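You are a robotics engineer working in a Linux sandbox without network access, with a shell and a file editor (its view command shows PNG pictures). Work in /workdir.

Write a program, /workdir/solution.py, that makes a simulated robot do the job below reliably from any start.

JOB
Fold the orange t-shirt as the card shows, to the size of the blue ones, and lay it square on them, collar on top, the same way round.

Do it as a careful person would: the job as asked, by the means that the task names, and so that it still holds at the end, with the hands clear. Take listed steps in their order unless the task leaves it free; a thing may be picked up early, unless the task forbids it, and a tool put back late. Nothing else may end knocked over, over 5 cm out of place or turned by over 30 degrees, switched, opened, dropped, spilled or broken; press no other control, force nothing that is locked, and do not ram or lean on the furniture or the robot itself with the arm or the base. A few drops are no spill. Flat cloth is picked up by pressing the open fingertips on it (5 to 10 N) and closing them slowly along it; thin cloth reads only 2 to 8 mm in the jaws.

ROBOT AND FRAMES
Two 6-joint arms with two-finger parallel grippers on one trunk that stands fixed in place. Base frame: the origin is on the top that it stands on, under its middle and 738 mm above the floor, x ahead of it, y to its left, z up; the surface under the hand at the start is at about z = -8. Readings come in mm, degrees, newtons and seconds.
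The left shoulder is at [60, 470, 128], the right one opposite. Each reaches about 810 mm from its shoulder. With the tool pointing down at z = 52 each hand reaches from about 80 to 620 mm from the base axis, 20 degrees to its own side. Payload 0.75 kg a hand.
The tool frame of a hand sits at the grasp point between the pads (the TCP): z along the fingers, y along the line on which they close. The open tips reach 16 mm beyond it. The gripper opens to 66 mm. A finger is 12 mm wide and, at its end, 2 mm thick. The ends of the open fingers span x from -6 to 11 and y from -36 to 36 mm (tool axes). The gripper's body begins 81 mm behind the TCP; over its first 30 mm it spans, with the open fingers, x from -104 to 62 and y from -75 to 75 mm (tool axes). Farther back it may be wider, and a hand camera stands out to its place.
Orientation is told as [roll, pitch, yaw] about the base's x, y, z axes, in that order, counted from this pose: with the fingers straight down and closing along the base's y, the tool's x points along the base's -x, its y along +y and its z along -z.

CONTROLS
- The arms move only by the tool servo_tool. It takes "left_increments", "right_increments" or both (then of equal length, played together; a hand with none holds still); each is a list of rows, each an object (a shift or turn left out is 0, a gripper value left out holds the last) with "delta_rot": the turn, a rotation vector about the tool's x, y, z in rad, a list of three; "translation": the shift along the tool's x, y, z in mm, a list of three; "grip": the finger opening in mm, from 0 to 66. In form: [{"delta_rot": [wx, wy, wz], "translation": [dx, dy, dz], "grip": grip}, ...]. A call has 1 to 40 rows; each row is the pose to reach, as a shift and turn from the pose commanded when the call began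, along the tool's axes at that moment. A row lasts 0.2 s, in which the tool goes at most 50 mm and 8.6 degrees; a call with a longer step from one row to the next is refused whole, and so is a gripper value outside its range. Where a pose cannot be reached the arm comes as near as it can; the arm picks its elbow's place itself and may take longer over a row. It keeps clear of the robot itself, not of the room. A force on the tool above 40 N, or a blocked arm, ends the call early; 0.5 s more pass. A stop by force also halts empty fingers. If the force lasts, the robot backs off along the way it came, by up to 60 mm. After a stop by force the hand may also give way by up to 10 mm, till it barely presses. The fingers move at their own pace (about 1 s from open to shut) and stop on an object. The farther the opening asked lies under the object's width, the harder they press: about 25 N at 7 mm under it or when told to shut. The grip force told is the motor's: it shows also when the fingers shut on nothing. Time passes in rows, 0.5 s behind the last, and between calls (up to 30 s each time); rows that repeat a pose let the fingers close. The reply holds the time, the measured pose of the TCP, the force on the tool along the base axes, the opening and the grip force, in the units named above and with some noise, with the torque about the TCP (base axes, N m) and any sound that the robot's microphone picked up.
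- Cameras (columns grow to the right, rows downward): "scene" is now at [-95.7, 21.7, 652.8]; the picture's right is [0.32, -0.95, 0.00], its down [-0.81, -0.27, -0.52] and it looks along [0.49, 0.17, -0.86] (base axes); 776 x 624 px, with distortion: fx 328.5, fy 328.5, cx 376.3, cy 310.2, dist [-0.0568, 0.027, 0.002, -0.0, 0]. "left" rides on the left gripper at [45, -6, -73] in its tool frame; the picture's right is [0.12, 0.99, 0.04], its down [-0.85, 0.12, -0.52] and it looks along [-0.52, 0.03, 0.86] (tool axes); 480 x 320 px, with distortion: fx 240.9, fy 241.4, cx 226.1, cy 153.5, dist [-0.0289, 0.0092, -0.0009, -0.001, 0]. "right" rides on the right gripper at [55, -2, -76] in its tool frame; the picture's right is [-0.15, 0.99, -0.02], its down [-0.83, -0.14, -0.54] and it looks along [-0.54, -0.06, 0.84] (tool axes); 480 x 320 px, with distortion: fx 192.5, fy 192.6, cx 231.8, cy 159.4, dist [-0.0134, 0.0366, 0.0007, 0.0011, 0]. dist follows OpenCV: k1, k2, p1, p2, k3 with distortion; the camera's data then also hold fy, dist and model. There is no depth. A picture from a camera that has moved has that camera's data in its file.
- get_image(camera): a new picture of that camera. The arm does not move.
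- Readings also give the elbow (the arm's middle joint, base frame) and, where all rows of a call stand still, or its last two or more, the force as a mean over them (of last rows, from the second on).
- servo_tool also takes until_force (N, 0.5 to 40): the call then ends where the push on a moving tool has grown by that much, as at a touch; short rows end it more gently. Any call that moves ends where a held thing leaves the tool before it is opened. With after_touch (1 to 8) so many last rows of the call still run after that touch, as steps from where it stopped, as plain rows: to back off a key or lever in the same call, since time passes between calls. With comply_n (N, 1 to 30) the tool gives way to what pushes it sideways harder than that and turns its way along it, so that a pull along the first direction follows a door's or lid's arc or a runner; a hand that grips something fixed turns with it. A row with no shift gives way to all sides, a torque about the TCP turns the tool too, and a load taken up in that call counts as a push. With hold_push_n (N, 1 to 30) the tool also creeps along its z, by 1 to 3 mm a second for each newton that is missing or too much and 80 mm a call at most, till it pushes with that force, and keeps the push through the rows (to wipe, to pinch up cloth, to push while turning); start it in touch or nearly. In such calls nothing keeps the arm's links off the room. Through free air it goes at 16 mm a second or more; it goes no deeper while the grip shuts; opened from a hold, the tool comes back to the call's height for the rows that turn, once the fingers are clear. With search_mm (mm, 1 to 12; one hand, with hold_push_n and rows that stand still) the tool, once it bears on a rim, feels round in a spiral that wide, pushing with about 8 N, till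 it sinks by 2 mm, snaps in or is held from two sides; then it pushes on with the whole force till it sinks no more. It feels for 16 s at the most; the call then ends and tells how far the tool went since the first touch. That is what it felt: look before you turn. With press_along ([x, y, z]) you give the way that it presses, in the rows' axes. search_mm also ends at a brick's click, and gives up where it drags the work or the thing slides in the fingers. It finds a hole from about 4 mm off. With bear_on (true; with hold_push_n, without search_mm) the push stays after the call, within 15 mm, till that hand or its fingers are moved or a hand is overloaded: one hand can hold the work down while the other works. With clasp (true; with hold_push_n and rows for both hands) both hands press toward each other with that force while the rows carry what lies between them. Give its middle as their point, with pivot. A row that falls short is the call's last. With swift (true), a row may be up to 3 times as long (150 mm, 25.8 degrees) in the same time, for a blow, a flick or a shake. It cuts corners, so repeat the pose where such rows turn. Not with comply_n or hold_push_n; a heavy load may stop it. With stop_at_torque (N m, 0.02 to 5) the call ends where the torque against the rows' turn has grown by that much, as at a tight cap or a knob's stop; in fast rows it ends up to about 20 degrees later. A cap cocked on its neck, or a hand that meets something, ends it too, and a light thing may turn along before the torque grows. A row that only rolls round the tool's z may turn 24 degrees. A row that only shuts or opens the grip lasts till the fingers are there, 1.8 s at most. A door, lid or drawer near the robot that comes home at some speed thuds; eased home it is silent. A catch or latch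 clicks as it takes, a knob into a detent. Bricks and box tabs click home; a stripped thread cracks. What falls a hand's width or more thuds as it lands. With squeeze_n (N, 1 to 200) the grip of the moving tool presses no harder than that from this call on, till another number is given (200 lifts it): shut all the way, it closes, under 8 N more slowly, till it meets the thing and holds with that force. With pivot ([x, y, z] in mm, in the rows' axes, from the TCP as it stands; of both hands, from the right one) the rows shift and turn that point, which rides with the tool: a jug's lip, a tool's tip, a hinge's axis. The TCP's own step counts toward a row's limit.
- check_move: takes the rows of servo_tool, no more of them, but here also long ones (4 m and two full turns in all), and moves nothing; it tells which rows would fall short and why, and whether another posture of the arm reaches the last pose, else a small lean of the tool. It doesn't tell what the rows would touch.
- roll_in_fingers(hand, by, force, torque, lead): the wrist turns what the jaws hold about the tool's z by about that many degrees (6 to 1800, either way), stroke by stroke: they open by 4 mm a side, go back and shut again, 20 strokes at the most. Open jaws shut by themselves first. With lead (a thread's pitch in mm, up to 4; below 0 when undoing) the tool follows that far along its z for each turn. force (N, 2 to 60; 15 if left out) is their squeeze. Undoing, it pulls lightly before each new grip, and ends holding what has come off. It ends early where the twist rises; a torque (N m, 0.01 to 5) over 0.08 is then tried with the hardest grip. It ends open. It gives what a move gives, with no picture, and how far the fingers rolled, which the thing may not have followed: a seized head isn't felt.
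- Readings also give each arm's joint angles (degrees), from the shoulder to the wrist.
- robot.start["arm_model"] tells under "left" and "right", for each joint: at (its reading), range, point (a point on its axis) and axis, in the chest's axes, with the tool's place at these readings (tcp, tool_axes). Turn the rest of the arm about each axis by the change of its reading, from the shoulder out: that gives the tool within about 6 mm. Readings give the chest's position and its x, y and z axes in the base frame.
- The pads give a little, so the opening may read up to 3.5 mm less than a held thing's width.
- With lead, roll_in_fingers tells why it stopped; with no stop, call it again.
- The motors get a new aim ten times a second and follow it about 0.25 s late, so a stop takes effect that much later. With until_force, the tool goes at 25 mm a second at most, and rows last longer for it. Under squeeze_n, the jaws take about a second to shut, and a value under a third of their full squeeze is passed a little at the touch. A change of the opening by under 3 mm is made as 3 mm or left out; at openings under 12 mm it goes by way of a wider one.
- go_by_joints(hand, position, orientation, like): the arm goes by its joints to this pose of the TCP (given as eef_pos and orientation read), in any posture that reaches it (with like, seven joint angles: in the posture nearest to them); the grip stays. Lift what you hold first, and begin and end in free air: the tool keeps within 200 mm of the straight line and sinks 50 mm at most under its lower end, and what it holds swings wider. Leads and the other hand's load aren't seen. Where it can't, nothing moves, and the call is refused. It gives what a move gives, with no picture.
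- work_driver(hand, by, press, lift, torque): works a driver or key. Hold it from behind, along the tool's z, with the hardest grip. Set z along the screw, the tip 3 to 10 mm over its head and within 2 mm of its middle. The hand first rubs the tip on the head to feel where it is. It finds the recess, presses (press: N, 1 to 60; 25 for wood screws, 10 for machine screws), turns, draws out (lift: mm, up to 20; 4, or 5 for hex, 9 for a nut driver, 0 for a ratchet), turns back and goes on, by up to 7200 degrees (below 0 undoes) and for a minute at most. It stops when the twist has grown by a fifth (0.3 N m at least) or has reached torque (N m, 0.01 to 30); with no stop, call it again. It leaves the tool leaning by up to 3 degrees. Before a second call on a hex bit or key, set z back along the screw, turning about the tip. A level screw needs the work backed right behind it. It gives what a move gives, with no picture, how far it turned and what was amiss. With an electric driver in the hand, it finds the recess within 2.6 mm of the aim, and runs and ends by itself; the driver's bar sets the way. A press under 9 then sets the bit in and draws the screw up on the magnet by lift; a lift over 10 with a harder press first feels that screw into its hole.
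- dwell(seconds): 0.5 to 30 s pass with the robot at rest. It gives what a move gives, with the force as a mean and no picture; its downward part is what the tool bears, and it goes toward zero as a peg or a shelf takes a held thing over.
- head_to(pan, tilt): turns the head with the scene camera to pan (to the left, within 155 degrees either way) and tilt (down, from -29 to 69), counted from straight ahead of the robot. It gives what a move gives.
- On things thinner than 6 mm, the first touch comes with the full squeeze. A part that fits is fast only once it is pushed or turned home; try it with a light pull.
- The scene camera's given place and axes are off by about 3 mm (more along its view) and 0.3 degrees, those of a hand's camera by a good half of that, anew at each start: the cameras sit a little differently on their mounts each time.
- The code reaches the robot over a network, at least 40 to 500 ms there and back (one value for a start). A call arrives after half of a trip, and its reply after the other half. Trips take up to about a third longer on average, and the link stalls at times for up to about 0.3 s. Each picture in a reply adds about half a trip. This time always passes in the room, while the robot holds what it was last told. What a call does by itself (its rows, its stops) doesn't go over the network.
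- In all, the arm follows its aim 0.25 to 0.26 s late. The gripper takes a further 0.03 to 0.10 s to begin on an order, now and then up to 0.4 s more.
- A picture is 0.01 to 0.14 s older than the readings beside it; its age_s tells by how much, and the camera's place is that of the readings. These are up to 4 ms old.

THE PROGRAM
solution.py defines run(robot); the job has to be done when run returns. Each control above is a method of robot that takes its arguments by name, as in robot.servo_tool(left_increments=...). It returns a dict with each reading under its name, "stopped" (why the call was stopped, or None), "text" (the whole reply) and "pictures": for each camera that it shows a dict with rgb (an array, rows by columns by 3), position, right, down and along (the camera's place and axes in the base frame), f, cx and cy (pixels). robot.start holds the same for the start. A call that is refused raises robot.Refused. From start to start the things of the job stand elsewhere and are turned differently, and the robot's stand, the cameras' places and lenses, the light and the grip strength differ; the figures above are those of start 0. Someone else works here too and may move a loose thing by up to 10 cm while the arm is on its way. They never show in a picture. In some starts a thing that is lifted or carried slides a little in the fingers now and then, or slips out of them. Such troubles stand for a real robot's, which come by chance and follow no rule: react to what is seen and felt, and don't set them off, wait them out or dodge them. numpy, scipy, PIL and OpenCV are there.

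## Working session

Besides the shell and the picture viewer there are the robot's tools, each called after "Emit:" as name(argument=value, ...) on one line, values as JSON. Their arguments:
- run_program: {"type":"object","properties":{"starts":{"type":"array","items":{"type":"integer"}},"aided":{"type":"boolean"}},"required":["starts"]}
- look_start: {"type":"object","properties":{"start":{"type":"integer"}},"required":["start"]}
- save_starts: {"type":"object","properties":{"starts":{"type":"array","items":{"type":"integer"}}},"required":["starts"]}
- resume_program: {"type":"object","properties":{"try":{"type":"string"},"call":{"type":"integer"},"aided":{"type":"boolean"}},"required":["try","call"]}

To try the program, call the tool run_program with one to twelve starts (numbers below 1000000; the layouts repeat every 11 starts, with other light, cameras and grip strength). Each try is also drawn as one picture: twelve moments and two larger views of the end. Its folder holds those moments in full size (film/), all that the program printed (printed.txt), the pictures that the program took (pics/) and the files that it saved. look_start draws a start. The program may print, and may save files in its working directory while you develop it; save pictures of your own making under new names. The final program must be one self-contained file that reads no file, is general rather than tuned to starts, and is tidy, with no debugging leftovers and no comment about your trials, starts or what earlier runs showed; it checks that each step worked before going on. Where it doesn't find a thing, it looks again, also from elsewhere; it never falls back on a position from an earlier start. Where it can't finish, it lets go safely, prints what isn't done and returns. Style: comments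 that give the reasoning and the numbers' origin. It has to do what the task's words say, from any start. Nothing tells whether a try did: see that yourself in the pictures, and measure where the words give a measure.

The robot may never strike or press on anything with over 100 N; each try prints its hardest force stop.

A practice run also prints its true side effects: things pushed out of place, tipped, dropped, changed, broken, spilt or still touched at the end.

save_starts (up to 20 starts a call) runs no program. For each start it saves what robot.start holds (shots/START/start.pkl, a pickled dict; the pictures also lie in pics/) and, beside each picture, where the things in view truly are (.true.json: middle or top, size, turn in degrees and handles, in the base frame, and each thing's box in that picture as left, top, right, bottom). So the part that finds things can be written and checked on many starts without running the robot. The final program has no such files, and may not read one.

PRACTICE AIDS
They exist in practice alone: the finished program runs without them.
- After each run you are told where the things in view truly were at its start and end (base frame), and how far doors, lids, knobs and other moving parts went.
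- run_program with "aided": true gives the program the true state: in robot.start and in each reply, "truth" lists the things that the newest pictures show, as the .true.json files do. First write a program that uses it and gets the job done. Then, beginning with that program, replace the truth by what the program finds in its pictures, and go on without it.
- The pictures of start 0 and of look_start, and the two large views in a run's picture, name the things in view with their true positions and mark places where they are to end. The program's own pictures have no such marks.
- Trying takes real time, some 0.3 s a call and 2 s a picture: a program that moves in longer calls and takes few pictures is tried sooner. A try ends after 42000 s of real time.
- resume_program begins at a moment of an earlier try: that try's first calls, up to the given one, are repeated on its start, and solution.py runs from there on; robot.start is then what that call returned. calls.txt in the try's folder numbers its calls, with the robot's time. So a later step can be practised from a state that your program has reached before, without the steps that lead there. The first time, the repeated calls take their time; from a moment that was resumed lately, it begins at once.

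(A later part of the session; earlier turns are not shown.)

```bash
cd /workdir && cat src/40_handling.py src/45_pushing.py
```

```text
# ---------------------------------------------------------------------------
# Handling cloth: the moves that all steps of the job are made of.
# ---------------------------------------------------------------------------

TRAVEL_Z = 115.0    # fingertips at this height pass over the heap and the pile
HEAD_TILT = 54      # so the scene camera shows the whole table

# Where the fingertips meet on the cloth and how they get there.  In a scoop the inner finger pins
# the cloth down at that point, and the outer one comes along the table in the direction of closing.
Grip = namedtuple("Grip", "point closing opening scoop")


def corner_grip(shirt, tip, depth=14, opening=44):
    """The fingers straddle a corner and pleat up all its layers.  The less cloth
    stands out beyond the grip, the less can stay folded over when it is laid down."""
    out = shirt.pointing(tip)
    return Grip(tip - depth * out, left_of(out), opening, False)


def edge_grip(edge, inward, depth):
    """The fingers take an edge by its two faces, which leaves no pleat in it."""
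    return Grip(edge + depth * inward, inward, min(depth + 16, 66), True)


def lowest_corner(aim):
    """How far a corner of the tilted fingertips lies below the point between them; the pads give a little."""
    x, y, _ = tool_axes(aim)[2]
    return 0.8 * max(6 * x, -11 * x) + aim[6] / 2 * max(abs(y) - np.sin(np.radians(5)), 0)


def parked(hand):
    """An aim beside the work, out of the scene camera's way."""
    return np.array([300.0, 440.0 * SIDE[hand], 230.0, 0.0, 0.0, 0.0, 50.0])


def clear_of_mast(hand, aim):
    """The aim, leant so far that the hand's body stays off the trunk."""
    for extra in range(0, 45, 2):
        leant = within_reach(hand, changed(aim, lean=aim[4:6] - extra * unit(aim[:2])))
        if leant is not None and mast_gap(balls(hand, leant)) > MARGIN:
            return leant
    raise Trouble(f"the {hand} hand cannot get to {np.round(aim[:3])}")


def apart(aims):
    """The aims, with two hands leant away from each other as far as their bodies need."""
    if len(aims) == 1:
        return aims
    for extra in range(0, 60, 4):
        leant = {hand: clear_of_mast(hand, changed(aim, lean=aim[4:6] + extra * unit(aims[OTHER[hand]][:2] - aim[:2])))
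                 for hand, aim in aims.items()}
        if gap(*(balls(hand, aim) for hand, aim in leant.items())) > MARGIN:
            return leant
    raise Trouble("the hands would be in each other's way")


def facing(hand, point, z, inward, opening, lean=26):
    """The aim of one of two hands that work close together: the fingers close across the line between
    the hands and point inward along it, which keeps the hands' bodies apart."""
    yaw = wrap(heading(inward) + 90 * SIDE[hand]) - 90 * SIDE[hand]
    return np.array([*point, z, yaw, *(lean * inward), opening])


class Handling:
    def __init__(self, robot):
        self.robot = robot
        self.arms = Arms(robot)
        self.table = 0.0    # height of the table
        self.floor = {hand: 0.0 for hand in HANDS}    # the same, as each arm reads it
        self.pile = None    # the blue shirts, as last seen

    def picture(self, camera="scene"):
        return self.robot.get_image(camera=camera)["pictures"][camera]

    def search(self, find, name):
        """What a function finds in a new picture; if it finds nothing, the head looks again from other angles."""
        found = find(self.picture())
        for pan in (35, -35, 0):
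            if found is None:
                self.robot.head_to(pan=pan, tilt=HEAD_TILT)
                found = find(self.picture())
                self.robot.head_to(pan=0, tilt=HEAD_TILT)
        if found is None:
            raise Trouble(f"{name} is not in view")
        return found

    def look(self, height=4):
        """The shirt as it lies now, its border taken to be this far above the table."""
        def find(picture):
            shirt = Shirt(picture, self.table + height)
            return shirt if shirt.area > 8000 else None    # even as a heap it covers over 15000 mm2

        return self.search(find, "the orange shirt")

    def travel(self, aims):
        """Takes empty hands up and through free air; by the joints where a straight way would twist an arm too far."""
        arms = self.arms
        rise = {hand: changed(arms.aim[hand], z=TRAVEL_Z) for hand in aims if arms.aim[hand][2] < TRAVEL_Z - 30}
        smooth = {hand: aim for hand, aim in aims.items() if arms.can_follow(hand, [rise.get(hand, arms.aim[hand]), aim])}
        if rise or smooth:
            arms.go(rise, smooth)
        for hand, aim in aims.items():
            if hand in arms.unsure or hand not in smooth:
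                arms.jump(hand, clear_of_mast(hand, aim))

    def park(self, hands=HANDS):
        self.travel({hand: parked(hand) for hand in hands})

    def recover(self):
        """Sets down what the hands hold and parks them."""
        arms = self.arms
        try:
            high = [hand for hand in HANDS if arms.aim[hand][6] == 0 and arms.opening(hand) >= 1 and arms.aim[hand][2] > 100]
            if high:
                self.park([hand for hand in HANDS if hand not in high])
                arms.go(apart({hand: self.carried(hand, at(arms.aim[hand], 80)) for hand in high}))
            self.let_go([hand for hand in HANDS if dist(arms.aim[hand][:3], parked(hand)[:3]) > 40])
            self.park()
        except (Trouble, self.robot.Refused):
            # Backing off along the fingers needs no knowledge of the pose.
            rows = [{"translation": [0, 0, -back], "grip": 40} for back in (2, 4, 30, 60)]
            self.robot.servo_tool(left_increments=rows, right_increments=rows)
            for hand in HANDS:
                arms.aim[hand][6] = 40
                arms.jump(hand, parked(hand))

    def attempt(self, step, *arguments, tries=3):
        """Does a step that begins with a new look; if it goes wrong, lets go and does it again."""
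        for tries_left in reversed(range(tries)):
            try:
                return step(*arguments)
            except (Trouble, self.robot.Refused) as trouble:
                log('TROUBLE', step.__name__, trouble)  #DEV
                self.recover()
                if not tries_left:
                    raise Trouble(str(trouble)) from trouble

    def hover(self, aims, above=32):
        """Brings the hands over their aims.  Returns the aims, shifted against what the soft joints miss."""
        arms = self.arms
        arms.go(apart({hand: clear_of_mast(hand, changed(aim, z=max(TRAVEL_Z, aim[2] + 70))) for hand, aim in aims.items()}),
                {hand: changed(aim, by=[0, 0, above]) for hand, aim in aims.items()})
        misses = {hand: aim[:2] - arms.measured(hand)[:2] for hand, aim in aims.items()}
        if max(np.linalg.norm(miss) for miss in misses.values()) > 25:
            arms.unsure.update(aims)
            raise Trouble("a hand did not get to its place")
        return {hand: changed(aim, by=at(0.7 * misses[hand], 0)) for hand, aim in aims.items()}

    def correction(self, hand, shirt, point):
        """From a point of the scene camera's map to where a hovering hand's own camera sees it."""
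        shift = hand_camera_shift(self.picture(hand), shirt, point, shirt.z - self.table + self.floor[hand])
        self.robot.note(shift, point)  #DEV
        if shift is None:
            raise Trouble("the shirt is not where it was seen")
        return shift

    def stances(self, grips):
        """The best aims for these grips, or None; a hand without a grip stays where it is."""
        if any(grip.point[0] < 80 or dist(self.pile.points, grip.point).min() < 35 for grip in grips.values()):
            return None
        # A corner can be pleated up from any direction; a scoop has to cross its edge.
        return best_postures([postures(hand, at(grips[hand].point, self.floor[hand]), grips[hand].closing, 45 if grips[hand].scoop else 90)
                              if hand in grips else [(0, None, balls(hand, within_reach(hand, self.arms.aim[hand])))]
                              for hand in HANDS])

    def pinch(self, shirt, grips, lift=30, aims=None):
        """Pinches up cloth from the table with one hand or both.  Returns the hand cameras' corrections."""
        for g in grips.values(): self.robot.mark(g.point - g.closing * g.opening * (1 if g.scoop else .5), g.point + g.closing * g.opening * (0 if g.scoop else .5))  #DEV
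        aims = aims or self.stances(grips)
        if aims is None:
            raise Trouble("the cloth is out of reach there")
        sweeps, starts = {}, {}
        for hand, grip in grips.items():
            line = left_of(toward(aims[hand][3]))
            inward = grip.scoop * line * np.sign(line @ grip.closing)
            # Tilted by 5 degrees, the outer finger is on the table when the inner one is on the cloth.
            sweeps[hand] = inward * grip.opening / 2
            starts[hand] = changed(aims[hand], by=at(-sweeps[hand], 0), lean=aims[hand][4:6] + 5 * inward, grip=grip.opening)
        starts = self.hover(starts, shirt.z - self.table + 30)
        if shirt.z - self.table < 10:
            shifts = {hand: self.correction(hand, shirt, grip.point - sweeps[hand]) for hand, grip in grips.items()}
        else:
            # A thick edge looks different from each camera, so here only the scene camera checks that nothing has moved.
            shifts = {hand: np.zeros(2) for hand in grips}
            if value_at(shirt.distance, self.look(shirt.z - self.table).points).max() > 12:
                raise Trouble("the shirt is not where it was seen")

        eased = {hand: 0.0 for hand in grips}

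        def closing(share, height):
            """The aims with the fingers so far shut; at height 0 they press with 5 N."""
            legs = {}
            for hand, aim in starts.items():
                aim = changed(aim, grip=(1 - share) * aim[6])
                shift = at(shifts[hand] + share * sweeps[hand], height + eased[hand] + lowest_corner(aim) - 5 * give(hand, aim))
                legs[hand] = clear_of_mast(hand, changed(aim, by=shift))
            return legs

        while True:
            rise = [closing(1, 0), closing(1, 1.5), closing(1, 3), {**closing(1, lift), "rows": 2}]
            try:
                # At their full squeeze the closing fingers jolt the arm into a stop on force.
                self.arms.go({**closing(0, 1.5), "rows": 3}, closing(0.2, 0), closing(0.5, -1), closing(0.8, -1), *rise, squeeze_n=20)
            except Slip:    # also told when a pleat collapses between the fingers
                self.arms.go(*rise)
            except Trouble as stop:
                pressed = [hand for hand in grips if f"({hand} hand): the force" in str(stop) and eased[hand] < 6]
                if not pressed:
                    raise
                log('TROUBLE eased', pressed)  #DEV
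                eased[pressed[0]] += 3
                continue
            break
        self.check_hold(grips)
        return shifts

    def check_hold(self, hands):
        for hand in hands:
            if self.arms.opening(hand) < 1.0:    # cloth reads 2 mm or more, empty jaws 0
                raise Trouble(f"the {hand} hand holds nothing")

    def let_go(self, hands, away=None, opening=30):
        """Opens, draws the fingers off the cloth and parks."""
        if not hands:
            return
        aims = {hand: self.arms.aim[hand] for hand in hands}
        away = away or {hand: np.zeros(2) for hand in hands}
        self.arms.go(*[{hand: changed(aim, by=at(share * away[hand], rise), grip=opening) for hand, aim in aims.items()}
                       for share, rise in ((0, 1.5), (0.2, 3), (0.6, 6), (1, 30), (1, 78))])
        self.park(hands)

    def carried(self, hand, point, turn=0.0, lean=0.0):
        """The aim that takes a holding hand to a point, as upright as it can be, turned as far as its wrist allows."""
        arm = heading(outward(hand, point))
        yaw = arm + np.clip(self.arms.aim[hand][3] + turn - arm, -160, 160)
        return clear_of_mast(hand, changed(self.arms.aim[hand], to=point, yaw=yaw, lean=lean))

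    def tilted(self, hand, point, lean, turn=0.0, ground=0.0):
        """Like carried, with as much of a lean as keeps the hand's body above the ground."""
        for share in np.linspace(1, 0, 11):
            aim = self.carried(hand, point, turn, share * lean)
            body = balls(hand, aim)[4:]
            if (body[:, 2] - body[:, 3]).min() > self.floor[hand] + ground + 18:
                break
        return aim

    def span(self):
        """From the right hand's aim to the left one's."""
        return self.arms.aim["left"][:2] - self.arms.aim["right"][:2]

    def pair(self, middle, z, width, angle=90.0):
        """Aims for both hands, the left one lying from the right one in the direction angle."""
        turn = wrap(angle - heading(self.span()))
        return apart({hand: self.carried(hand, at(middle + SIDE[hand] * width / 2 * toward(angle), self.floor[hand] + z),
                                         turn) for hand in HANDS})

    def lift_pair(self, middle, z, angle=90.0):
        """Lifts what both hands hold, then swings them round each other at a constant distance."""
        start = (self.arms.aim["left"][:3] + self.arms.aim["right"][:3]) / 2
        width, first = dist(self.arms.aim["left"][:3], self.arms.aim["right"][:3]), heading(self.span())
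        self.arms.go(*[self.pair(start[:2] + share * (middle - start[:2]), start[2] + rise * (z - start[2]),
                                 width, first + share * wrap(angle - first))
                       for share, rise in ((0.15, 0.4), (0.55, 0.8), (1, 1))])
        self.check_hold(HANDS)

    def stretch(self, limit):
        """Draws the hands apart till the cloth holds the soft arms back.  Returns their distance then."""
        arms, lags = self.arms, []
        while True:
            width = np.linalg.norm(self.span())
            reached = dist(arms.measured("left")[:2], arms.measured("right")[:2])
            lags.append(width - reached)
            # Friction alone leaves the hands up to about 14 mm short.
            if lags[-1] > max(min(lags), 12) + 9 or width >= limit - 1:
                log('stretch', width, reached)  #DEV
                return reached
            step = at(unit(self.span()) * min(20, (limit - width) / 2), 0)
            arms.go({hand: changed(arms.aim[hand], by=SIDE[hand] * step) for hand in HANDS})


# ---------------------------------------------------------------------------
# Sliding the pile.  Only the middle of the table is within reach of both hands,
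# and both the folding and the laying need it.  So the pile is slid aside, then
# to the middle, and at last, with the shirt on it, back to where it stood.
# ---------------------------------------------------------------------------

MM_PER_DEGREE = 2.5    # a corner of the pile is 140 mm from its middle
# A thing that slides on a table turns by d / r^2 per mm, where the force passes its middle by d.
GYRATION = 75.0        # that r for the pile: the mean radius of its underside

# A push on the side whose inward normal has the heading face, at a point of the pile, which shifts and turns
# the pile so much; all in the pile's axes, from its middle.
Push = namedtuple("Push", "face contact shift turn")


def possible_pushes(pile):
    """Pushes in which the pile follows two fingertips without slipping."""
    pushes = []
    for face, slant, lever in itertools.product((0, 90, 180, 270), range(-28, 29, 7), range(-36, 37, 6)):
        depth, half = np.roll([pile.length, pile.width], face // 90) / 2
        aside = -(lever + depth * toward(slant)[1]) / toward(slant)[0]
        for length in range(20, 360, 15):
            turn = np.degrees(lever * length / GYRATION**2)
            if abs(aside) < half - 48 and abs(turn) < 55:    # both fingers stay off the corners
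                pushes.append(Push(face, aside * toward(face + 90) - depth * toward(face),
                                   length * toward(face + slant + turn / 2), turn))
    return pushes


def pushed(pile, push, share):
    """The pile's axes, from its middle, after a share of a push."""
    start = Frame(pile.middle, pile.along)
    return Frame(start.place(*(share * push.shift)), toward(heading(pile.along) + share * push.turn))


def still_to_go(frame, goal):
    return np.array([*frame.local(goal.origin), MM_PER_DEGREE * wrap(heading(goal.along) - heading(frame.along))])


def trespass(points):
    """By how much points come too near the trunk's foot, the arms' base plates or the table's far edge."""
    x, y = points.T
    return max((60 - np.hypot(x, y)).max(), np.minimum(185 - x, abs(y) - 350).max(), x.max() - 530, 0)


class Pushing(Handling):
    home = None        # where the pile has to end, from its middle
    stacked = False    # whether the orange shirt lies on it
    turned = None      # by how much a push has turned it since it was last seen; None if there was no push

    def see_pile(self):
        """Finds the pile anew.  If someone has moved it from its place before the robot did, that is its place now."""
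        before = self.pile
        if self.stacked:
            angle = heading(before.along) + (self.turned or 0)
            self.pile = self.search(lambda picture: find_stack(picture, self.table, angle), "the pile")
        else:
            self.pile = self.search(lambda picture: find_pile(picture, self.table), "the pile")
        log('pile', self.pile.middle, heading(self.pile.along), self.pile.width, self.pile.length)  #DEV
        if before is not None:    # its size is best seen before it is touched
            self.pile.resize(before.length, before.width)
        if before is None or (self.turned is None and dist(before.middle, self.home.origin) < 1):
            self.home = Frame(self.pile.middle, self.pile.along)
        self.turned = None

    def push_aims(self, push, hand, lean):
        """A hand's aims for a push, from 25 mm short of the pile on; None if its arm cannot follow them."""
        aims, yaw = [], heading(self.pile.along) + push.face
        arm = heading(outward(hand, pushed(self.pile, push, 0.5).place(*push.contact)))
        yaw = arm + wrap(yaw + push.turn / 2 - arm, 180) - push.turn / 2
        # The tips push the lowest shirt at half its height; leaning fingers lie 0.2 mm a degree lower than they read.
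        z = self.floor[hand] + 10 + 0.2 * lean
        # The soft pile yields by 6 mm.
        for share, ahead in ((0, -25), (0, 2), (1 / 3, 6), (2 / 3, 6), (1, 6)):
            frame = pushed(self.pile, push, share)
            normal = toward(heading(frame.along) + push.face)
            aims.append(np.array([*(frame.place(*push.contact) + ahead * normal), z,
                                  yaw + share * push.turn, *(lean * normal), 66.0]))
            if elbow(hand, aims[-1]) is None:
                return None
        return aims if all(mast_gap(balls(hand, aim)) > MARGIN for aim in aims) else None

    def plan_push(self, goal):
        """The push that gets the pile nearest to a goal, or to where one more push would get it there."""
        pile, pushes = self.pile, possible_pushes(self.pile)
        effects = np.array([[*push.shift, MM_PER_DEGREE * push.turn] for push in pushes])
        rests = np.array([still_to_go(pushed(pile, push, 1), goal) for push in pushes])
        costs = (cKDTree(np.vstack([effects, np.zeros(3)])).query(rests)[0] + 0.6 * np.linalg.norm(rests, axis=1)
                 + 0.03 * np.linalg.norm(effects, axis=1))
        rim = [(u * pile.length / 2, v * pile.width / 2) for u, v in itertools.product((-1, 0, 1), repeat=2)]

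        def nearness(frame, points):
            return trespass(np.array([frame.place(*point) for point in points]))

        allowed = 5 + max(nearness(frame, rim) for frame in (Frame(pile.middle, pile.along), goal))
        for push in (pushes[index] for index in np.argsort(costs)[:1500]):
            fingers = [push.contact - 25 * toward(push.face) + side * 35 * toward(push.face + 90) for side in (1, -1)]
            if all(nearness(pushed(pile, push, share), rim + fingers) <= allowed for share in (0, 0.35, 0.7, 1)):
                # The fingers lean forward, so that they touch only the lowest shirt.
                for lean, hand in itertools.product((22, 30, 14), HANDS):
                    aims = self.push_aims(push, hand, lean)
                    if aims:
                        return push, hand, aims
        raise Trouble("no hand can push the pile that way")

    def sweep(self, hand, aims, turn):
        """Takes a hand along aims that move the pile, and makes up on the way for what the soft arm sags and trails."""
        self.travel({hand: changed(aims[0], z=TRAVEL_Z)})
        # The hand may hide a part of the pile, but nothing of it may show beside where it was.
        now = places(pile_patch(self.picture(), self.table, self.stacked))[::10]
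        if np.count_nonzero(cKDTree(self.pile.points).query(now)[0] > 15) > 60:
            raise Trouble("the pile is not where it was seen")
        self.turned = turn
        lag = np.array([0, 0, 4.0])
        for index, aim in enumerate(aims):
            self.arms.go({hand: changed(aim, by=lag), "step": 35})
            lag = np.clip(lag + [0.6, 0.6, 1] * (aim - self.arms.measured(hand))[:3], [-12, -12, -2 if index else 4], [12, 12, 20])
        self.arms.go({hand: changed(self.arms.aim[hand], by=at(-aims[-1][4:6], 15))}, {hand: changed(self.arms.aim[hand], by=at(-aims[-1][4:6], 90))})
        self.park([hand])

    def push_pile(self, goal):
        push, hand, aims = self.plan_push(goal)
        log('push', hand, push.face, push.contact, '->', pushed(self.pile, push, 1).origin, heading(pushed(self.pile, push, 1).along))  #DEV
        self.sweep(hand, aims, push.turn)

    def drag_pile(self, goal):
        """Draws the bare pile along an arc, by two fingertips pressed lightly into its top."""
        pile, hand = self.pile, HANDS[self.side > 0]
        way, turn = goal.origin - pile.middle, wrap(heading(goal.along) - heading(pile.along))
        if abs(turn) > 0.35 * np.linalg.norm(way) + 8:    # twisted on the spot, the shirts would shift on each other
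            way, turn = way + [0, -120 * self.side], turn / 2
        start = toward(heading(way) - turn / 2)
        lever = np.clip(GYRATION**2 * np.radians(turn) / max(np.linalg.norm(way), 1), -45, 45)
        spot = 15 * start - lever * left_of(start)
        arm = heading(outward(hand, pile.middle + way / 2))
        yaw = arm + wrap(heading(way) - arm, 180) - turn / 2
        log('drag', hand, way, turn)  #DEV
        aims = []
        for share in np.linspace(0, 1, 3 + int(np.linalg.norm(way) / 90)):
            chord = share * np.linalg.norm(way) * np.sinc(share * turn / 360) / np.sinc(turn / 360)
            point = (pile.middle + chord * toward(heading(start) + share * turn / 2)
                     + np.linalg.norm(spot) * toward(heading(spot) + share * turn))
            aims.append(clear_of_mast(hand, np.array([*point, self.floor[hand] + 22, yaw + share * turn, 0, 0, 66])))
        self.sweep(hand, aims, turn)

    def slide_pile(self, goal, arrived):
        """Slides the pile toward a goal until a function of the shift and turn still to go says that it has arrived."""
        for _ in range(9):
            self.see_pile()
            if arrived(goal.origin - self.pile.middle, wrap(heading(goal.along) - heading(self.pile.along))):
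                return
            with suppress(Trouble):
                self.attempt(self.push_pile if self.stacked else self.drag_pile, goal, tries=1)
        raise Trouble("the pile does not get to where it is slid")
```

```bash
cd /workdir && cat src/50_spreading.py src/60_folding.py
```

```text
# ---------------------------------------------------------------------------
# Step 1 of the card: face down, spread flat.
# ---------------------------------------------------------------------------

HEM_X = 122.0    # the spread shirt reaches from here, just before the trunk, to the end of the arms' common reach


class Spreading(Pushing):
    side = 1    # the side of the table, 1 for the left, on which the pile does not stand

    def feel_table(self):
        """Sets both hands down on bare spots, a little deeper each time, till the table holds them up."""
        colours = level_map(self.picture(), 0.0)
        room = ndimage.distance_transform_edt(~(largest(is_orange(colours)) | largest(is_blue(colours))))
        aims = {}
        for hand in HANDS:
            spots = np.array([(x, y * SIDE[hand]) for y in (130, 200, 270, 340) for x in (440, 480, 330, 140)], float)
            spot = spots[np.argmax(np.minimum(value_at(room, spots), 60))]
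            aims[hand] = changed(parked(hand), to=at(spot, 0), yaw=heading(outward(hand, spot)), grip=20)
        aims = self.hover(aims, 20)
        for z in range(-2, -40, -5):
            self.arms.go({**{hand: changed(aim, z=z) for hand, aim in aims.items()}, "step": 8})
            self.floor = {hand: self.arms.measured(hand)[2] for hand in HANDS}
            if min(self.floor.values()) > z + 1.5:
                break
        self.table = float(np.mean(list(self.floor.values())))
        self.park()

    def survey(self):
        for hand in HANDS:
            self.arms.jump(hand, parked(hand))
        self.robot.head_to(pan=0, tilt=HEAD_TILT)
        self.feel_table()
        self.see_pile()
        self.side = 1 if self.pile.middle[1] < 0 else -1

    def lengthwise(self):
        """Both hands can lay the shirt only along x; of the two ways, the one nearer to the pile's own."""
        return np.array([np.sign(self.home.along[0]) or 1.0, 0.0])

    def clear_table(self):
        """Slides the pile beyond the reach of the spread shirt's sleeves."""
        self.slide_pile(Frame([320, -385 * self.side], self.lengthwise()),
                        lambda *_: (self.side * self.pile.points[:, 1]).max() < -262)

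    def draw_out(self, height):
        """Takes a heap in its middle at this height and drags it away from the pile, so that an end of the shirt trails."""
        arms, side = self.arms, self.side
        middle = self.look(height - 10).points.mean(0)
        hand = "left" if middle[1] + 30 * side > 0 else "right"
        aim = changed(parked(hand), to=at(middle, self.floor[hand] + height), yaw=heading(outward(hand, middle)))
        arms.go({hand: changed(aim, z=140)}, {hand: aim, "step": 35},
                *[{hand: changed(aim, by=[0, 0, -1.2 * k], grip=0)} for k in (1, 2, 3, 4, 5)],
                {hand: changed(aim, z=200, grip=0)}, squeeze_n=20)
        self.check_hold([hand])
        arms.go({hand: self.carried(hand, [310, -70 * side, 370])},
                {hand: self.carried(hand, [310, side * (250 if SIDE[hand] == side else 190), 45]), "step": 45})
        self.let_go([hand])
        return "heap"

    def pass_on(self, hand):
        """Lets the shirt hang from one hand, trails its lowest point on the table and takes that with the other."""
        arms, other = self.arms, OTHER[hand]
        if arms.aim[other][6] == 0:
            aside = arms.aim[hand][:2] + 50 * SIDE[hand] * unit(self.span())
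            arms.go({hand: self.carried(hand, at(aside, 330))},
                    {hand: self.carried(hand, at(aside, 420)), other: changed(arms.aim[other], grip=50)})
        arms.go({hand: self.carried(hand, [285, -60 * SIDE[hand], 520]), other: parked(other)}, {},
                {hand: self.carried(hand, [300, 205 * SIDE[hand], 250]), "step": 40})
        self.check_hold([hand])
        shirt = self.look()
        self.pinch(shirt, {other: corner_grip(shirt, shirt.farthest([0, SIDE[other]]), 17)})

    def lay_diagonally(self, shirt, turn):
        """From any grip the lowest point is a far end of the shirt, so passing it on ends with one hand at a
        corner of the hem and the other at the opposite shoulder.  Laid down so, it shows a third corner."""
        for angle in turn - 90 * self.side + np.array([0, 45, -45, 90, -90, 135, -135, 180]):
            tip = shirt.farthest(toward(angle))
            hand = "left" if tip[1] + 100 * toward(angle)[1] > 0 else "right"
            grips = {hand: corner_grip(shirt, tip, 17)}
            if self.stances(grips):
                break
        self.pinch(shirt, grips)
        self.pass_on(hand)
        self.pass_on(OTHER[hand])
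        y = 25 * self.side
        self.arms.go(self.pair([340, y], 340, 400))
        width = self.stretch(480)
        self.arms.go(self.pair([450, y], 310, width), {**self.pair([180, y], 30, width), "step": 45})
        self.let_go(HANDS)
        return "diagonal"

    def two_grips(self, shirt, left, right, on_shoulders):
        """Grips of the left and the right hand on these two points, or None if the arms would have to cross."""
        grips = {hand: edge_grip(point, -shirt.pointing(point), 20) if on_shoulders else corner_grip(shirt, point, 13, 40)
                 for hand, point in zip(HANDS, (left, right))}
        return grips if abs(wrap(heading(left - right) - 90)) < 140 and self.stances(grips) else None

    def hang(self, shirt, grips, width):
        """Lets the shirt hang from two grips that are at most this far apart.  Returns their distance."""
        self.pinch(shirt, grips)
        self.lift_pair(np.array([340, 0]), 455)
        return self.stretch(width)

    def lay_by_hem(self, shirt, grips):
        """Lays the shirt toward the robot; the side that faced the robot comes to lie underneath."""
        width = self.hang(shirt, grips, 298)
        self.robot.snap()  #DEV
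        self.arms.go(*[{**self.pair([x, 0], z, width), "step": step}
                       for x, z, step in ((480, 465, 45), (565, 465, 28), (555, 420, 30), (HEM_X + 70, 45, 45), (HEM_X, 12, 30))])
        self.let_go(HANDS, away={hand: np.array([-12, 15 * SIDE[hand]]) for hand in HANDS})
        return "hem"

    def lay_by_shoulders(self, shirt, grips):
        """Lays the shirt so that its hem lies open and, once taken up, leaves the front facing the robot."""
        width = self.hang(shirt, grips, 275)
        if len(self.look(200).white_print()) > 300:
            # The front faces the robot already.  Sideways on, the hands can swap sides and so keep it that way.
            angle, legs = 90 - 90 * self.side, [(300, -110, 430), (290, 215, 130), (290, 215, 60)]
        else:
            angle, legs = 90, [(520, 0, 445), (200, 0, 100), (140, 0, 45)]
        log('shoulders', angle)  #DEV
        self.lift_pair(np.array([legs[0][0], self.side * legs[0][1]]), legs[0][2], angle)
        self.arms.go(*[{**self.pair([x, self.side * y], z, width, angle), "step": 42} for x, y, z in legs[1:]])
        self.let_go(HANDS)
        return "shoulders" if angle == 90 else "sideways"

    def lay_anew(self, shirt, pattern, done):
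        """Takes the next step toward the spread shirt and returns its name; done lists the steps so far."""
        if shirt.area < 45000 and done[-1:] != ["heap"] and done[-2:] != ["failed"] * 2:
            return self.draw_out(25 if done else 48)
        hem, shoulders = pattern.hem, pattern.shoulders
        # Taken straight, the hem keeps the upper side up; taken crosswise, it turns the shirt over.
        straight, crosswise = (hem.left, hem.right), (hem.right, hem.left)
        if done[-1:] == ["sideways"]:
            hem_ways = [straight]
        elif pattern.face_up or done[-1:] == ["shoulders"]:
            hem_ways = [crosswise]
        else:
            hem_ways = [straight, crosswise]
        if done[-3:] == ["hem"] * 3:
            hem_ways = []
        stuck = done[-2:] == ["failed"] * 2 or (len(done) > 6 and "diagonal" not in done[-7:])
        if pattern.score > 22 and shirt.area > 70000 and not stuck:
            for most in (55, 100):
                for lay, corners, ways in ((self.lay_by_hem, hem, hem_ways),
                                           (self.lay_by_shoulders, shoulders, [sorted(shoulders[:2], key=lambda point: -point[1])])):
                    for way in ways if corners.miss < most and dist(corners.left, corners.right) > 150 else ():
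                        grips = self.two_grips(shirt, *way, corners is shoulders)
                        if grips:
                            return lay(shirt, grips)
        return self.lay_diagonally(shirt, (0, 0, 50, -50)[len(done) % 4])

    def spread_out(self):
        done = []
        for _ in range(16):
            shirt = self.look()
            pattern = Pattern(shirt)
            log('pattern', shirt.area, float(pattern.score), heading(pattern.along), 'hem', pattern.hem.miss, 'sh', pattern.shoulders.miss, 'up', pattern.face_up)  #DEV
            if shirt.area > 120000 and abs(heading(pattern.along)) < 20 and len(shirt.white_print()) < 300:
                spread = Spread(shirt)
                log('spread', spread.origin, heading(spread.along), 'w', spread.width, 'l', spread.length, 'sl', spread.sleeve, 'miss', spread.missing)  #DEV
                # A smooth shirt measures about 310 by 418 mm; a sleeve that reaches under 168 mm may be tucked under.
                fault = max(294 - spread.width, 408 - spread.length, 168 - spread.sleeve, spread.missing - 16)
                if fault <= 2 * max(done.count("hem") - 2, 0) and dist(spread.origin, [HEM_X + 25, 0]) < 50:
                    return
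            if self.arms.reply['time_s'] > self.cap: raise SystemExit  #DEV
            try:
                done.append(self.attempt(self.lay_anew, shirt, pattern, done, tries=1))
            except Trouble:
                done.append("failed")
            log('STEP', done[-1])  #DEV
        raise Trouble("the shirt does not come to lie spread out")


# ---------------------------------------------------------------------------
# Steps 2 and 3 of the card: sides and sleeves in, hem up to the collar.
# ---------------------------------------------------------------------------


def end_grips(oblong, depth):
    """Grips of both hands on the end of an oblong that is opposite the collar, a little in from its corners."""
    u, v = oblong.local(oblong.points)
    grips = {}
    for side in (1, -1):
        out = np.median(border(u, side * v, u.min() + 25, u.min() + 60)) - 24
        edge = oblong.place(-np.median(border(side * v, -u, out - 10, out + 10)), side * out)
        grips["left" if side * oblong.along[0] > 0 else "right"] = edge_grip(edge, oblong.along, depth)
    return grips


def right_seam(shirt):
    """The line of the right side's edge, between the hem and the sleeve."""
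    x, y = shirt.points.T
    edge = -border(x, -y, x.min() + 40, x.min() + 220)
    slope, start = np.polyfit(42 + 4 * np.arange(len(edge)), edge, 1)
    return Frame([x.min(), start], [1, slope])


class Folding(Spreading):
    midline = None    # two points of the shirt's middle line, counted from its right seam

    def half_widths(self):
        """How far from the middle the sides are folded, at the sleeve and at the hem.  The hem ends
        up hidden and tends to spring open, so it is folded a little narrower."""
        return self.pile.width / 2 - np.array([2.0, 9.0])

    def fold_side(self, shirt, middle, side, half_widths):
        """Folds one side in by its sleeve and its corner of the hem; the edge stays taut between the hands."""
        inward = -side * middle.across
        corner = shirt.farthest(-inward - middle.along)
        # Held further out than 190 mm, the limp sleeve would not take the shoulder along.
        u, v = middle.local(shirt.points)
        sleeve = shirt.points[np.argmax(np.where(side * v < 190, 0.6 * u + side * v, 0))]
        sleeve_hand, hem_hand = HANDS[::side]
        grips = {sleeve_hand: edge_grip(sleeve, -shirt.pointing(sleeve), 22), hem_hand: corner_grip(shirt, corner, 11, 34)}
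        shifts = self.pinch(shirt, grips, lift=14)
        radii = {hand: side * middle.local(grips[hand].point)[1] - half for hand, half in zip(grips, half_widths)}
        hinges = {hand: grip.point + shifts[hand] + radii[hand] * inward for hand, grip in grips.items()}
        log('fold', *radii.values())  #DEV

        def leg(across, up, rest, lean):
            """Each hand so many radii inward and up from its hinge.  The round fold takes up 20 mm of the flap.
            The short flap at the hem is too stiff to turn over by itself, so that hand rolls it over."""
            return {**apart({hand: self.tilted(
                hand, at(hinges[hand] + inward * (across * radii[hand] - max(across, 0) * 20),
                         self.floor[hand] + up * radii[hand] + rest + (5 if hand == sleeve_hand else 0)),
                -inward * lean * (1 if hand == hem_hand else 0.3)) for hand in HANDS}), "step": 32}

        self.arms.go(leg(-0.62, 0.5, 28, 35), leg(0, 0.75, 26, 70), leg(0.9, 0.2, 32, 70), leg(1, 0, 20, 60))
        self.check_hold(HANDS)
        self.let_go(HANDS, away={hand: 20 * inward for hand in HANDS}, opening=24)

    def fold_left_side(self):
        shirt = self.look()
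        spread = Spread(shirt)
        self.midline = [right_seam(shirt).local(spread.place(u, 0)) for u in (0, spread.length)]
        self.fold_side(shirt, spread, 1, self.half_widths())

    def fold_right_side(self):
        """What the first fold has missed is shared between the width and the collar's place in the middle."""
        shirt = self.look()
        hem, neck = (right_seam(shirt).place(*point) for point in self.midline)
        middle = Frame(hem, neck - hem)
        # The round fold lies about 5 mm inside its hinge.
        reached = 5 + np.array([np.quantile(border(*middle.local(shirt.points), *stretch), 0.4) for stretch in ((240, 360), (30, 110))])
        log('edge', hem, heading(middle.along), reached)  #DEV
        self.fold_side(shirt, middle, -1, self.half_widths() + np.clip(self.half_widths() - reached, -20, 20) / 2)

    def fold_hem_up(self):
        shirt = self.look(8)
        strip = Oblong(shirt.points, [1, 0])
        grips = end_grips(strip, 26)
        shifts = self.pinch(shirt, grips, lift=14)
        half = dist(grips["left"].point, grips["right"].point) / 2 + 4
        end = strip.length - 14    # so much of the hem stands out of the fingers

        def leg(u, z, lean):
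            return {**apart({hand: self.tilted(hand, at(strip.place(u, SIDE[hand] * half) + shifts[hand], self.floor[hand] + z),
                                               -lean * strip.along) for hand in HANDS}), "step": 32}

        # Up and down at 45 degrees, the cloth hangs straight from the hands and does not drag the rest along.
        self.arms.go(leg(95, 100, 0), leg(end / 2, end / 2, 0), leg(end - 130, 158, 10), leg(end - 45, 73, 20), leg(end, 24, 20))
        self.check_hold(HANDS)
        self.let_go(HANDS, away={hand: 25 * strip.along for hand in HANDS}, opening=26)

    def check_size(self, oblong, length, leeway):
        """Raises Trouble unless the shirt is folded to the pile's width and this length, with nothing sticking out."""
        u, v = oblong.local(oblong.points)
        beyond = max(abs(v).max() - oblong.width / 2, abs(u - oblong.length / 2).max() - oblong.length / 2)
        log('size', oblong.middle, heading(oblong.along), 'w', oblong.width, 'l', oblong.length, 'beyond', beyond, 'fill', len(u) / oblong.width / oblong.length)  #DEV
        if max(abs(oblong.width - self.pile.width), abs(oblong.length - length) * self.pile.length / length, beyond) > 17 + leeway:
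            raise Trouble(f"the shirt is folded to {oblong.width:.0f} by {oblong.length:.0f} mm, with {beyond:.0f} mm sticking out")

    def fold(self, leeway):
        self.attempt(self.fold_left_side)
        self.attempt(self.fold_right_side)
        self.check_size(Oblong(self.look(8).points, [1, 0]), 2 * self.pile.length, leeway)
        self.attempt(self.fold_hem_up)
        self.check_size(squared(self.look(14).mask, 0), self.pile.length, leeway)
```

```bash
cd /workdir && cat src/70_stacking.py dev/b12.py dev/exp6.py; ls dev src
```

```text
# ---------------------------------------------------------------------------
# Step 4 of the card: turn it over, onto the pile.
# ---------------------------------------------------------------------------

FOLD_GRIP = 34.0    # a shallower grip on the fold misses the side flaps inside it


class Stacking(Folding):
    def slide_packet(self, goal, wanted):
        """Slides the folded shirt aside and turns it to a heading.  The two fingertips
        pin all its layers together in its middle, so that it keeps its shape."""
        hand = HANDS[self.side < 0]
        packet = squared(self.look(14).mask, 0)
        turn = wrap(wanted - heading(packet.along) - 90 * self.side) + 90 * self.side
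        log('slide', packet.middle, heading(packet.along), packet.width, packet.length, '->', goal, wanted)  #DEV
        arm = heading(outward(hand, (packet.middle + goal) / 2))
        yaw = arm + wrap(heading(packet.across) + turn / 2 - arm, 180) - turn / 2
        aims = [np.array([*(packet.middle + share * (goal - packet.middle)), self.floor[hand] + 7, yaw + share * turn, 0, 0, 66])
                for share in np.linspace(0, 1, 7)]
        self.travel({hand: changed(aims[0], z=TRAVEL_Z)})
        self.arms.go(*[{hand: aim, "step": 30} for aim in aims], {hand: changed(aims[-1], z=80)})
        self.park([hand])

    def swap_places(self):
        """Slides the packet aside and the pile into the middle.  Turning the packet over will swap its ends,
        so it is left pointing against the pile."""
        along = self.lengthwise()
        self.attempt(self.slide_packet, np.array([280, 190 * self.side]), heading(-along), tries=1)
        self.slide_pile(Frame([305 - 20 * along[0], -60 * self.side], along),
                        lambda way, turn: np.linalg.norm(way) < 25 and abs(turn) < 12)

    def holding(self, frame, spots, back, z, pitch=0, step=40):
        """A leg with the hands over their spots (u, v) in a frame, so much nearer to its collar and pointing toward that."""
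        return {**{hand: pitched(facing(hand, frame.place(u + back, v), self.floor[hand] + z, -np.sign(v) * frame.across, 0),
                                 pitch * frame.along) for hand, (u, v) in spots.items()}, "step": step}

    def turn_over_onto_pile(self):
        """Hangs the packet up by its fold and lays it down with the other face up, the collar first."""
        arms, pile, shirt = self.arms, self.pile, self.look(14)
        packet = squared(shirt.mask, heading(-pile.along))
        log('packet', packet.middle, heading(packet.along), packet.width, packet.length)  #DEV
        grips = end_grips(packet, FOLD_GRIP)
        spots = {hand: packet.local(grip.point) for hand, grip in grips.items()}
        log('spots', spots)  #DEV
        self.pinch(shirt, grips, lift=14, aims=self.holding(packet, spots, 0, 0))
        # 3 mm outward each keep the fold taut.
        spots = {hand: (u, v + 3 * np.sign(v)) for hand, (u, v) in spots.items()}
        arms.go(*[self.holding(packet, spots, *leg, step=32) for leg in ((25, 90), (90, 170), (120, 215), (120, 275))])
        self.check_hold(HANDS)
        self.stacked = True
        spots = {hand: (FOLD_GRIP, -v) for hand, (u, v) in spots.items()}
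        # Cloth does not slide on cloth, so the loose ends come down from above, where they are to stay.  They hang
        # 200 mm below the hands and 20 to 45 mm ahead of them.  The legs count from the pile's edge at the collar.
        legs = [self.holding(pile, spots, pile.length - FOLD_GRIP - ahead, z, pitch) for ahead, z, pitch in (
            (-45, 275, 0), (-22, 248, 0), (-17, 218, 0), (43, 222, 0), (93, 208, 8), (148, 160, 20), (183, 105, 28),
            (198, PILE_HEIGHT + 24, 28))]
        arms.go(*legs[:2])
        self.robot.snap()  #DEV
        arms.go(*legs[2:])
        self.robot.snap()  #DEV
        self.check_hold(HANDS)
        self.let_go(HANDS, away={hand: -22 * pile.along for hand in HANDS})


class Job(Stacking):
    def work(self):
        self.attempt(self.survey)
        self.clear_table()
        self.spread_out()
        self.fold(20)
        self.swap_places()
        self.attempt(self.turn_over_onto_pile, tries=1)
        self.look(54)
        self.slide_pile(self.home, lambda way, turn: np.linalg.norm(way) < 22 and abs(turn) < 14)
DEPTH = 30
def body(self, robot):
    self.see_pile()
    arms, pile, shirt = self.arms, self.pile, self.look(10)
    packet = squared(shirt.mask, heading(pile.along))
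    grips = end_grips(packet, DEPTH)
    spots = {hand: packet.local(grip.point) for hand, grip in grips.items()}
    log('spots', spots, packet.length)
    self.pinch(shirt, grips, lift=14, aims=self.holding(packet, spots, 0, 0))
    robot.snap('scene', 'left', 'right')
    spots = {hand: (u, v + 4 * np.sign(v)) for hand, (u, v) in spots.items()}
    arms.go(*[self.holding(packet, spots, *leg) for leg in ((25, 90), (70, 170), (80, 215), (80, 265))])
    back = Frame(pile.place(pile.length, 0), -pile.along)
    spots = {hand: (0, -v) for hand, (u, v) in spots.items()}
    leg = lambda x, z, p=0: self.holding(back, spots, pile.length - x, z, p, 40)
    arms.go(leg(-5, 265), leg(-5, 245)); robot.snap('scene', 'left', 'right')
    arms.go(leg(0, 215), leg(55, 212), leg(105, 190, 8)); robot.snap('scene')
    arms.go(leg(150, 145, 20), leg(178, 100, 28), leg(190, PILE_HEIGHT + 22, 28)); robot.snap()
    self.let_go(HANDS, away={hand: 22 * pile.along for hand in HANDS})
    self.look(54)
    log(robot.T['centre'], robot.T['corners']); log(robot.B['corners'])
def run(robot):
    robot = Spy(robot); job = robot.job = Job(robot); job.cap = 220; mock_hooks(job, robot)
    try: job.work()
    except Trouble as e: log('GAVE UP', e)
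    except SystemExit: log('CAP')
dev:
b1.py
b10.py
b10_hang.py
b11.py
b12.py
b2.py
b3.py
b4.py
b5.py
b6.py
b7.py
b8.py
b9.py
ba.py
bc.py
build.sh
cam.py
data.py
ed.py
exp2.py
exp3.py
exp4.py
exp5.py
exp6.py
exp7.py
fit1.py
fit2.py
fit3.py
half.npy
ids.py
last.sh
ld.py
lib.py
lib0.py
lib1.py
looks.py
mock.py
mocktest.py
neck.py
ov.sh
pick.py
pile2.py
piles.py
pushsim.py
r2.sh
reach2.py
res.py
res.sh
runmock.py
seq.py
sh2.py
sheet.py
spreads.pkl
src_010
src_011
src_026
src_030
src_038
src_041
trace.py
util.py
wide.py

src:
10_geometry.py
20_arms.py
30_vision.py
40_handling.py
45_pushing.py
50_spreading.py
60_folding.py
70_stacking.py
```

```bash
cd /workdir && sed -i 's/^DEPTH = 30/DEPTH = 42/' dev/b12.py && python3 dev/res.py 041_start2 101 dev/b12.py && cat dev/res.py dev/r2.sh dev/trace.py
```

```text
# res.py TRY CALL body.py : builds solution.py that restores the job state of that moment and runs body(job, robot)
import sys,pickle,glob,numpy as np
tr,call,body=sys.argv[1],int(sys.argv[2]),sys.argv[3]
S=pickle.load(open(f'/workdir/runs/{tr}/shots.pkl','rb'))
s=min(S,key=lambda s:abs(s['n']-call)); assert s['n']==call,[x['n'] for x in S]
def plain(v):
    if isinstance(v,dict): return {k:plain(x) for k,x in v.items()}
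    return v.tolist() if hasattr(v,'tolist') else v
src=''.join(open(f).read() for f in sorted(glob.glob('/workdir/src/*.py'))+['/workdir/dev/trace.py',body])
src+=f'''
def run(robot):
    robot = Spy(robot); robot.n = {call}; job = robot.job = Job(robot)
    vars(job).update({plain(s['job'])!r})
    job.arms.aim = {{h: np.array(v) for h, v in {plain(s['st'])!r}.items()}}; job.arms.unsure = set()
    if type(robot.r).__name__ == 'Mock': robot.r.restore(job, tool_pose)
    mock_hooks(job, robot); job.cap = 1e9
    try: body(job, robot)
    except Trouble as e: log('TROUBLE', e); robot.snap()
'''
open('/workdir/solution.py','w').write(src)
#!/bin/sh
# r2.sh res ncol : compact log + shirt-centred pictures of the newest run
cd /workdir; rm -f pics/a.png; d=$(ls -d runs/0* runs/1* 2>/dev/null | sort | tail -1); r=$(basename $d | cut -c1-3); s=$(basename $d | sed 's/.*start//'); echo $d
grep -v "park\|travel\|sweep\|hover\|pinch.search\|see_pile\|get_i [a-z_.]*$" $d/log.txt | sed -E 's/ t=[A-Za-z0-9.]* r=[0-9]* [a-z_]* [a-z_.]*//; s/np.float64//g; s/, /,/g; s/open 0\.[0-9]* //; s/([0-9])\.[0-9]*/\1/g; s/ +/ /g' | cut -c1-175
python3 - $r $s $@ <<'EOP'
import sys; sys.path.insert(0,'/workdir/dev')
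from sh2 import *
d=dirs(sys.argv[1],sys.argv[2])[0]
grid([tile(d,{**s,'tag':'','snap':s.get('snap') and s['st']['left'][2]>130},float(sys.argv[3]),(150,150),s['T']['centre'],54 if s['T']['centre'][2]>25 else 12) for s in shots(d) if s['T'] and not any(k in s['tag'] for k in('pinch','sweep','see_pile'))],int(sys.argv[4]))
EOP


# ===== development tracing (not part of the final program) =====
import pickle as _pickle, time as _time, sys as _sys
np.set_printoptions(precision=1, suppress=True, linewidth=220)
_LOG = open('log.txt', 'w', buffering=1)
def log(*a): _LOG.write(' '.join(f'{x:.2f}' if isinstance(x, float) else str(x) for x in a) + '\n')
class Spy:
    def __init__(s, robot):
        s.r = robot; s.start = robot.start; s.Refused = robot.Refused; s.n = 0; s.t0 = _time.time(); s.T = None; s.B = s.Bs = None; s.shots = []; s.job = None; s.marks = []; s.see(robot.start)
    def see(s, o):
        for th in o.get('truth') or []:
            if 'orange' in th['name']: s.T = th
        b = [th for th in o.get('truth') or [] if 'blue' in th['name']]
        if b: s.B = max(b, key=lambda t: t['top_z']); s.Bs = [np.array(t['centre']).astype(int).tolist() for t in b]
    def __getattr__(s, name):
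        def call(**kw):
            f = _sys._getframe(1); st = []
            while f and f.f_code.co_name not in ('run', '<module>'):
                if f.f_code.co_name not in ('go', '_play', 'do', 'attempt', 'picture', 'look', 'snap', 'work', '<lambda>', 'spread_step'): st.append(f.f_code.co_name)
                f = f.f_back
            tag = '.'.join(st[:3][::-1])
            try: o = getattr(s.r, name)(**kw)
            except s.Refused as e: log('REFUSED', tag, e); raise
            s.n += 1; s.see(o)
            line = f"{s.n} t={o.get('time_s')} r={_time.time()-s.t0:.0f} {name[:5]} {tag}"
            for h in HANDS:
                if name != 'check_move' and (h + '_increments' in kw or kw.get('hand') == h):
                    a = Arms.__new__(Arms); a.reply = o
                    line += f" | {h[0]} {a.measured(h)} g{o[h+'_grip_force']:.0f} F{np.round(o[h+'_ft_force']).astype(int)}"
            if name == 'get_image':
                p = o['pictures'][kw['camera']]
                s.shots.append(dict(tag=tag, n=s.n, cam=kw['camera'], pic={k: v for k, v in p.items() if k != 'rgb'}, T=s.T, B=s.B, marks=[],
                                    st={h: v.copy() for h, v in s.job.arms.aim.items()}, z=getattr(s.job, 'table', -5), yc=getattr(s.job, 'lane', 0),
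                                    job={k: v for k, v in vars(s.job).items() if isinstance(v, (int, float, str, dict))}))
                s.save()
                if s.T and kw['camera'] == 'scene': line += f" {np.array(s.T['own_corners'] + [s.T['neck']]).astype(int).tolist()} open {s.T['lies_open']} top {s.T['top_z']} B {s.Bs}"
            log(' '.join(line.split()))
            extra = [x for x in o['text'].split('\n') if x and not x.startswith(('time_s', 'left_', 'right_', 'chest', 'head', 'left joints', 'right joints', 'stops so', 'picture'))]
            if extra and name != 'get_image': log('   TEXT', extra)
            return o
        return call
    def note(s, *a):
        log('   note', *a); s.shots[-1]['note'] = a; s.save()
    def snap(s, *cams):
        for c in cams or ['scene']: s.get_image(camera=c); s.shots[-1]['snap'] = True; s.save()
    def save(s): _pickle.dump(s.shots, open('shots.pkl', 'wb'))
    def mark(s, *pts):
        sc = [x for x in s.shots if x['cam'] == 'scene' and not x.get('snap')]
        if sc: sc[-1]['marks'].append(np.array([np.asarray(p, float)[:2] for p in pts])); s.save()
def mock_hooks(job, robot):
    if type(robot.r).__name__ != 'Mock': return
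    plan, see, st = job.sweep, job.see_pile, []
    def plan2(hand, aims, turn):
        plan(hand, aims, turn); a = aims[1 if job.stacked else 0]
        st[:] = [Frame(a[:2], [1, 0]), Frame(aims[-1][:2], toward(turn))]
    def see2():
        if st:
            m = robot.r; mv = lambda p: [*st[1].place(*st[0].local(np.array(p[:2]))), p[2]]
            for t in m.blue: t['corners'] = [mv(c) for c in t['corners']]; t['centre'] = mv(t['centre'])
            m.pilepoly = np.array(m.blue[1]['corners'], np.float32)[:, :2]
            if job.stacked: m.X = np.array([mv(p) for p in m.X])
            st.clear()
        see()
    slide = job.slide_packet
    def slide2(goal, wanted, angle=0):
        slide(goal, wanted); m = robot.r; A, B = Frame((m.X.min(0) + m.X.max(0))[:2] / 2, toward(angle)), Frame(goal, toward(wanted))
        m.X = np.array([[*B.place(*A.local(p[:2])), p[2]] for p in m.X])
    job.sweep, job.see_pile, job.slide_packet = plan2, see2, slide2
```

Emit:
resume_program(try="041_start2", call=101, aided=true)

```text
start 2: the program ran to its end; ended at 213 s after 20 calls; force stops 0; side effects: cp pile was pushed out of place; picture: runs/043_start2/film.png
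truly, at the start (base frame, mm): orange t-shirt middle [322.0, -84.0, 22.0], its own corners (two of the hem, then the upper outer ends) [[342.0, -37.0, -5.0], [336.0, -102.0, -6.0], [341.0, -170.0, -6.0], [286.0, -18.0, -6.0]], the middle of its top edge [306.0, -139.0, 15.0], 20% lying open; folded blue t-shirt middle [297.0, 303.0, 23.0]; folded blue t-shirt middle [289.0, 306.0, 3.0]
truly, at the end (base frame, mm): orange t-shirt middle [360.0, 88.0, 41.0], its own corners (two of the hem, then the upper outer ends) [[235.0, 21.0, 72.0], [232.0, 82.0, 49.0], [302.0, 123.0, 48.0], [498.0, 80.0, -6.0]], the middle of its top edge [328.0, 157.0, 15.0], 31% lying open; folded blue t-shirt middle [314.0, 65.0, 19.0]; folded blue t-shirt middle [307.0, 72.0, 1.0]
```

```bash
cd /workdir && sh dev/r2.sh 1.2 4
```

```text
runs/043_start2
pile [328 65] 176 165 210
103 [[379,-232,-1],[370,-171,-2],[317,-125,3],[301,-247,3],[379,-171,-5]] top 37 B [[315,65,19],[307,72,2]]
spots {'right': ((35),(49)),'left': ((33),(-59))} 205
106 | l [ 363 -126 0 -89 -4 -27 4] g21 F[-11 18 4] | r [ 360 -235 4 89 -5 26 3] g21 F[11 4 1]
107 [[386,-222,-1],[379,-172,6],[326,-134,2],[312,-244,2],[386,-177,-5]] top 36 B [[315,65,19],[307,72,2]]
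110 | l [ 274 -125 226 -89 2 -32 4] g20 F[ 4 -13 0] | r [ 273 -239 247 90 -1 25 3] g21 F[ 1 0 -8]
111 | l [444 121 222 -92 -2 -24 4] g21 F[12 -9 6] | r [436 6 227 86 4 29 3] g22 F[-15 -14 -10]
112 [[483,-3,228],[470,86,216],[433,114,169],[501,96,-6],[450,169,148]] top 241 B [[315,65,19],[307,72,2]]
115 | l [332 127 170 -94 4 -25 4] g20 F[ 9 -8 2] | r [324 13 163 89 7 23 3] g22 F[ 9 15 1]
116 [[366,11,188],[358,90,174],[351,120,115],[502,95,-6],[361,167,98]] top 190 B [[315,65,19],[307,72,1]]
117 | l [247 133 52 -99 24 -28 4] g22 F[-1 -2 5] | r [242 15 52 93 27 25 3] g21 F[0 2 5]
118 [[245,13,95],[245,91,74],[298,123,45],[498,80,-6],[321,175,27]] top 96 B [[314,65,19],[307,72,1]]
119 | l [224 141 119 -99 24 -26 29] g0 F[ 1 -1 -7] | r [220 13 109 94 26 23 29] g0 F[ 0 1 -8]
121 [[235,21,72],[232,82,49],[302,123,48],[498,80,-6],[328,157,15]] top 76 B [[314,65,19],[307,72,1]]
[360,88,41] [[224,0,40],[514,63,6],[478,168,-5],[226,144,43]]
[[423,-7,15],[426,127,14],[236,162,14],[198,9,17]]
```

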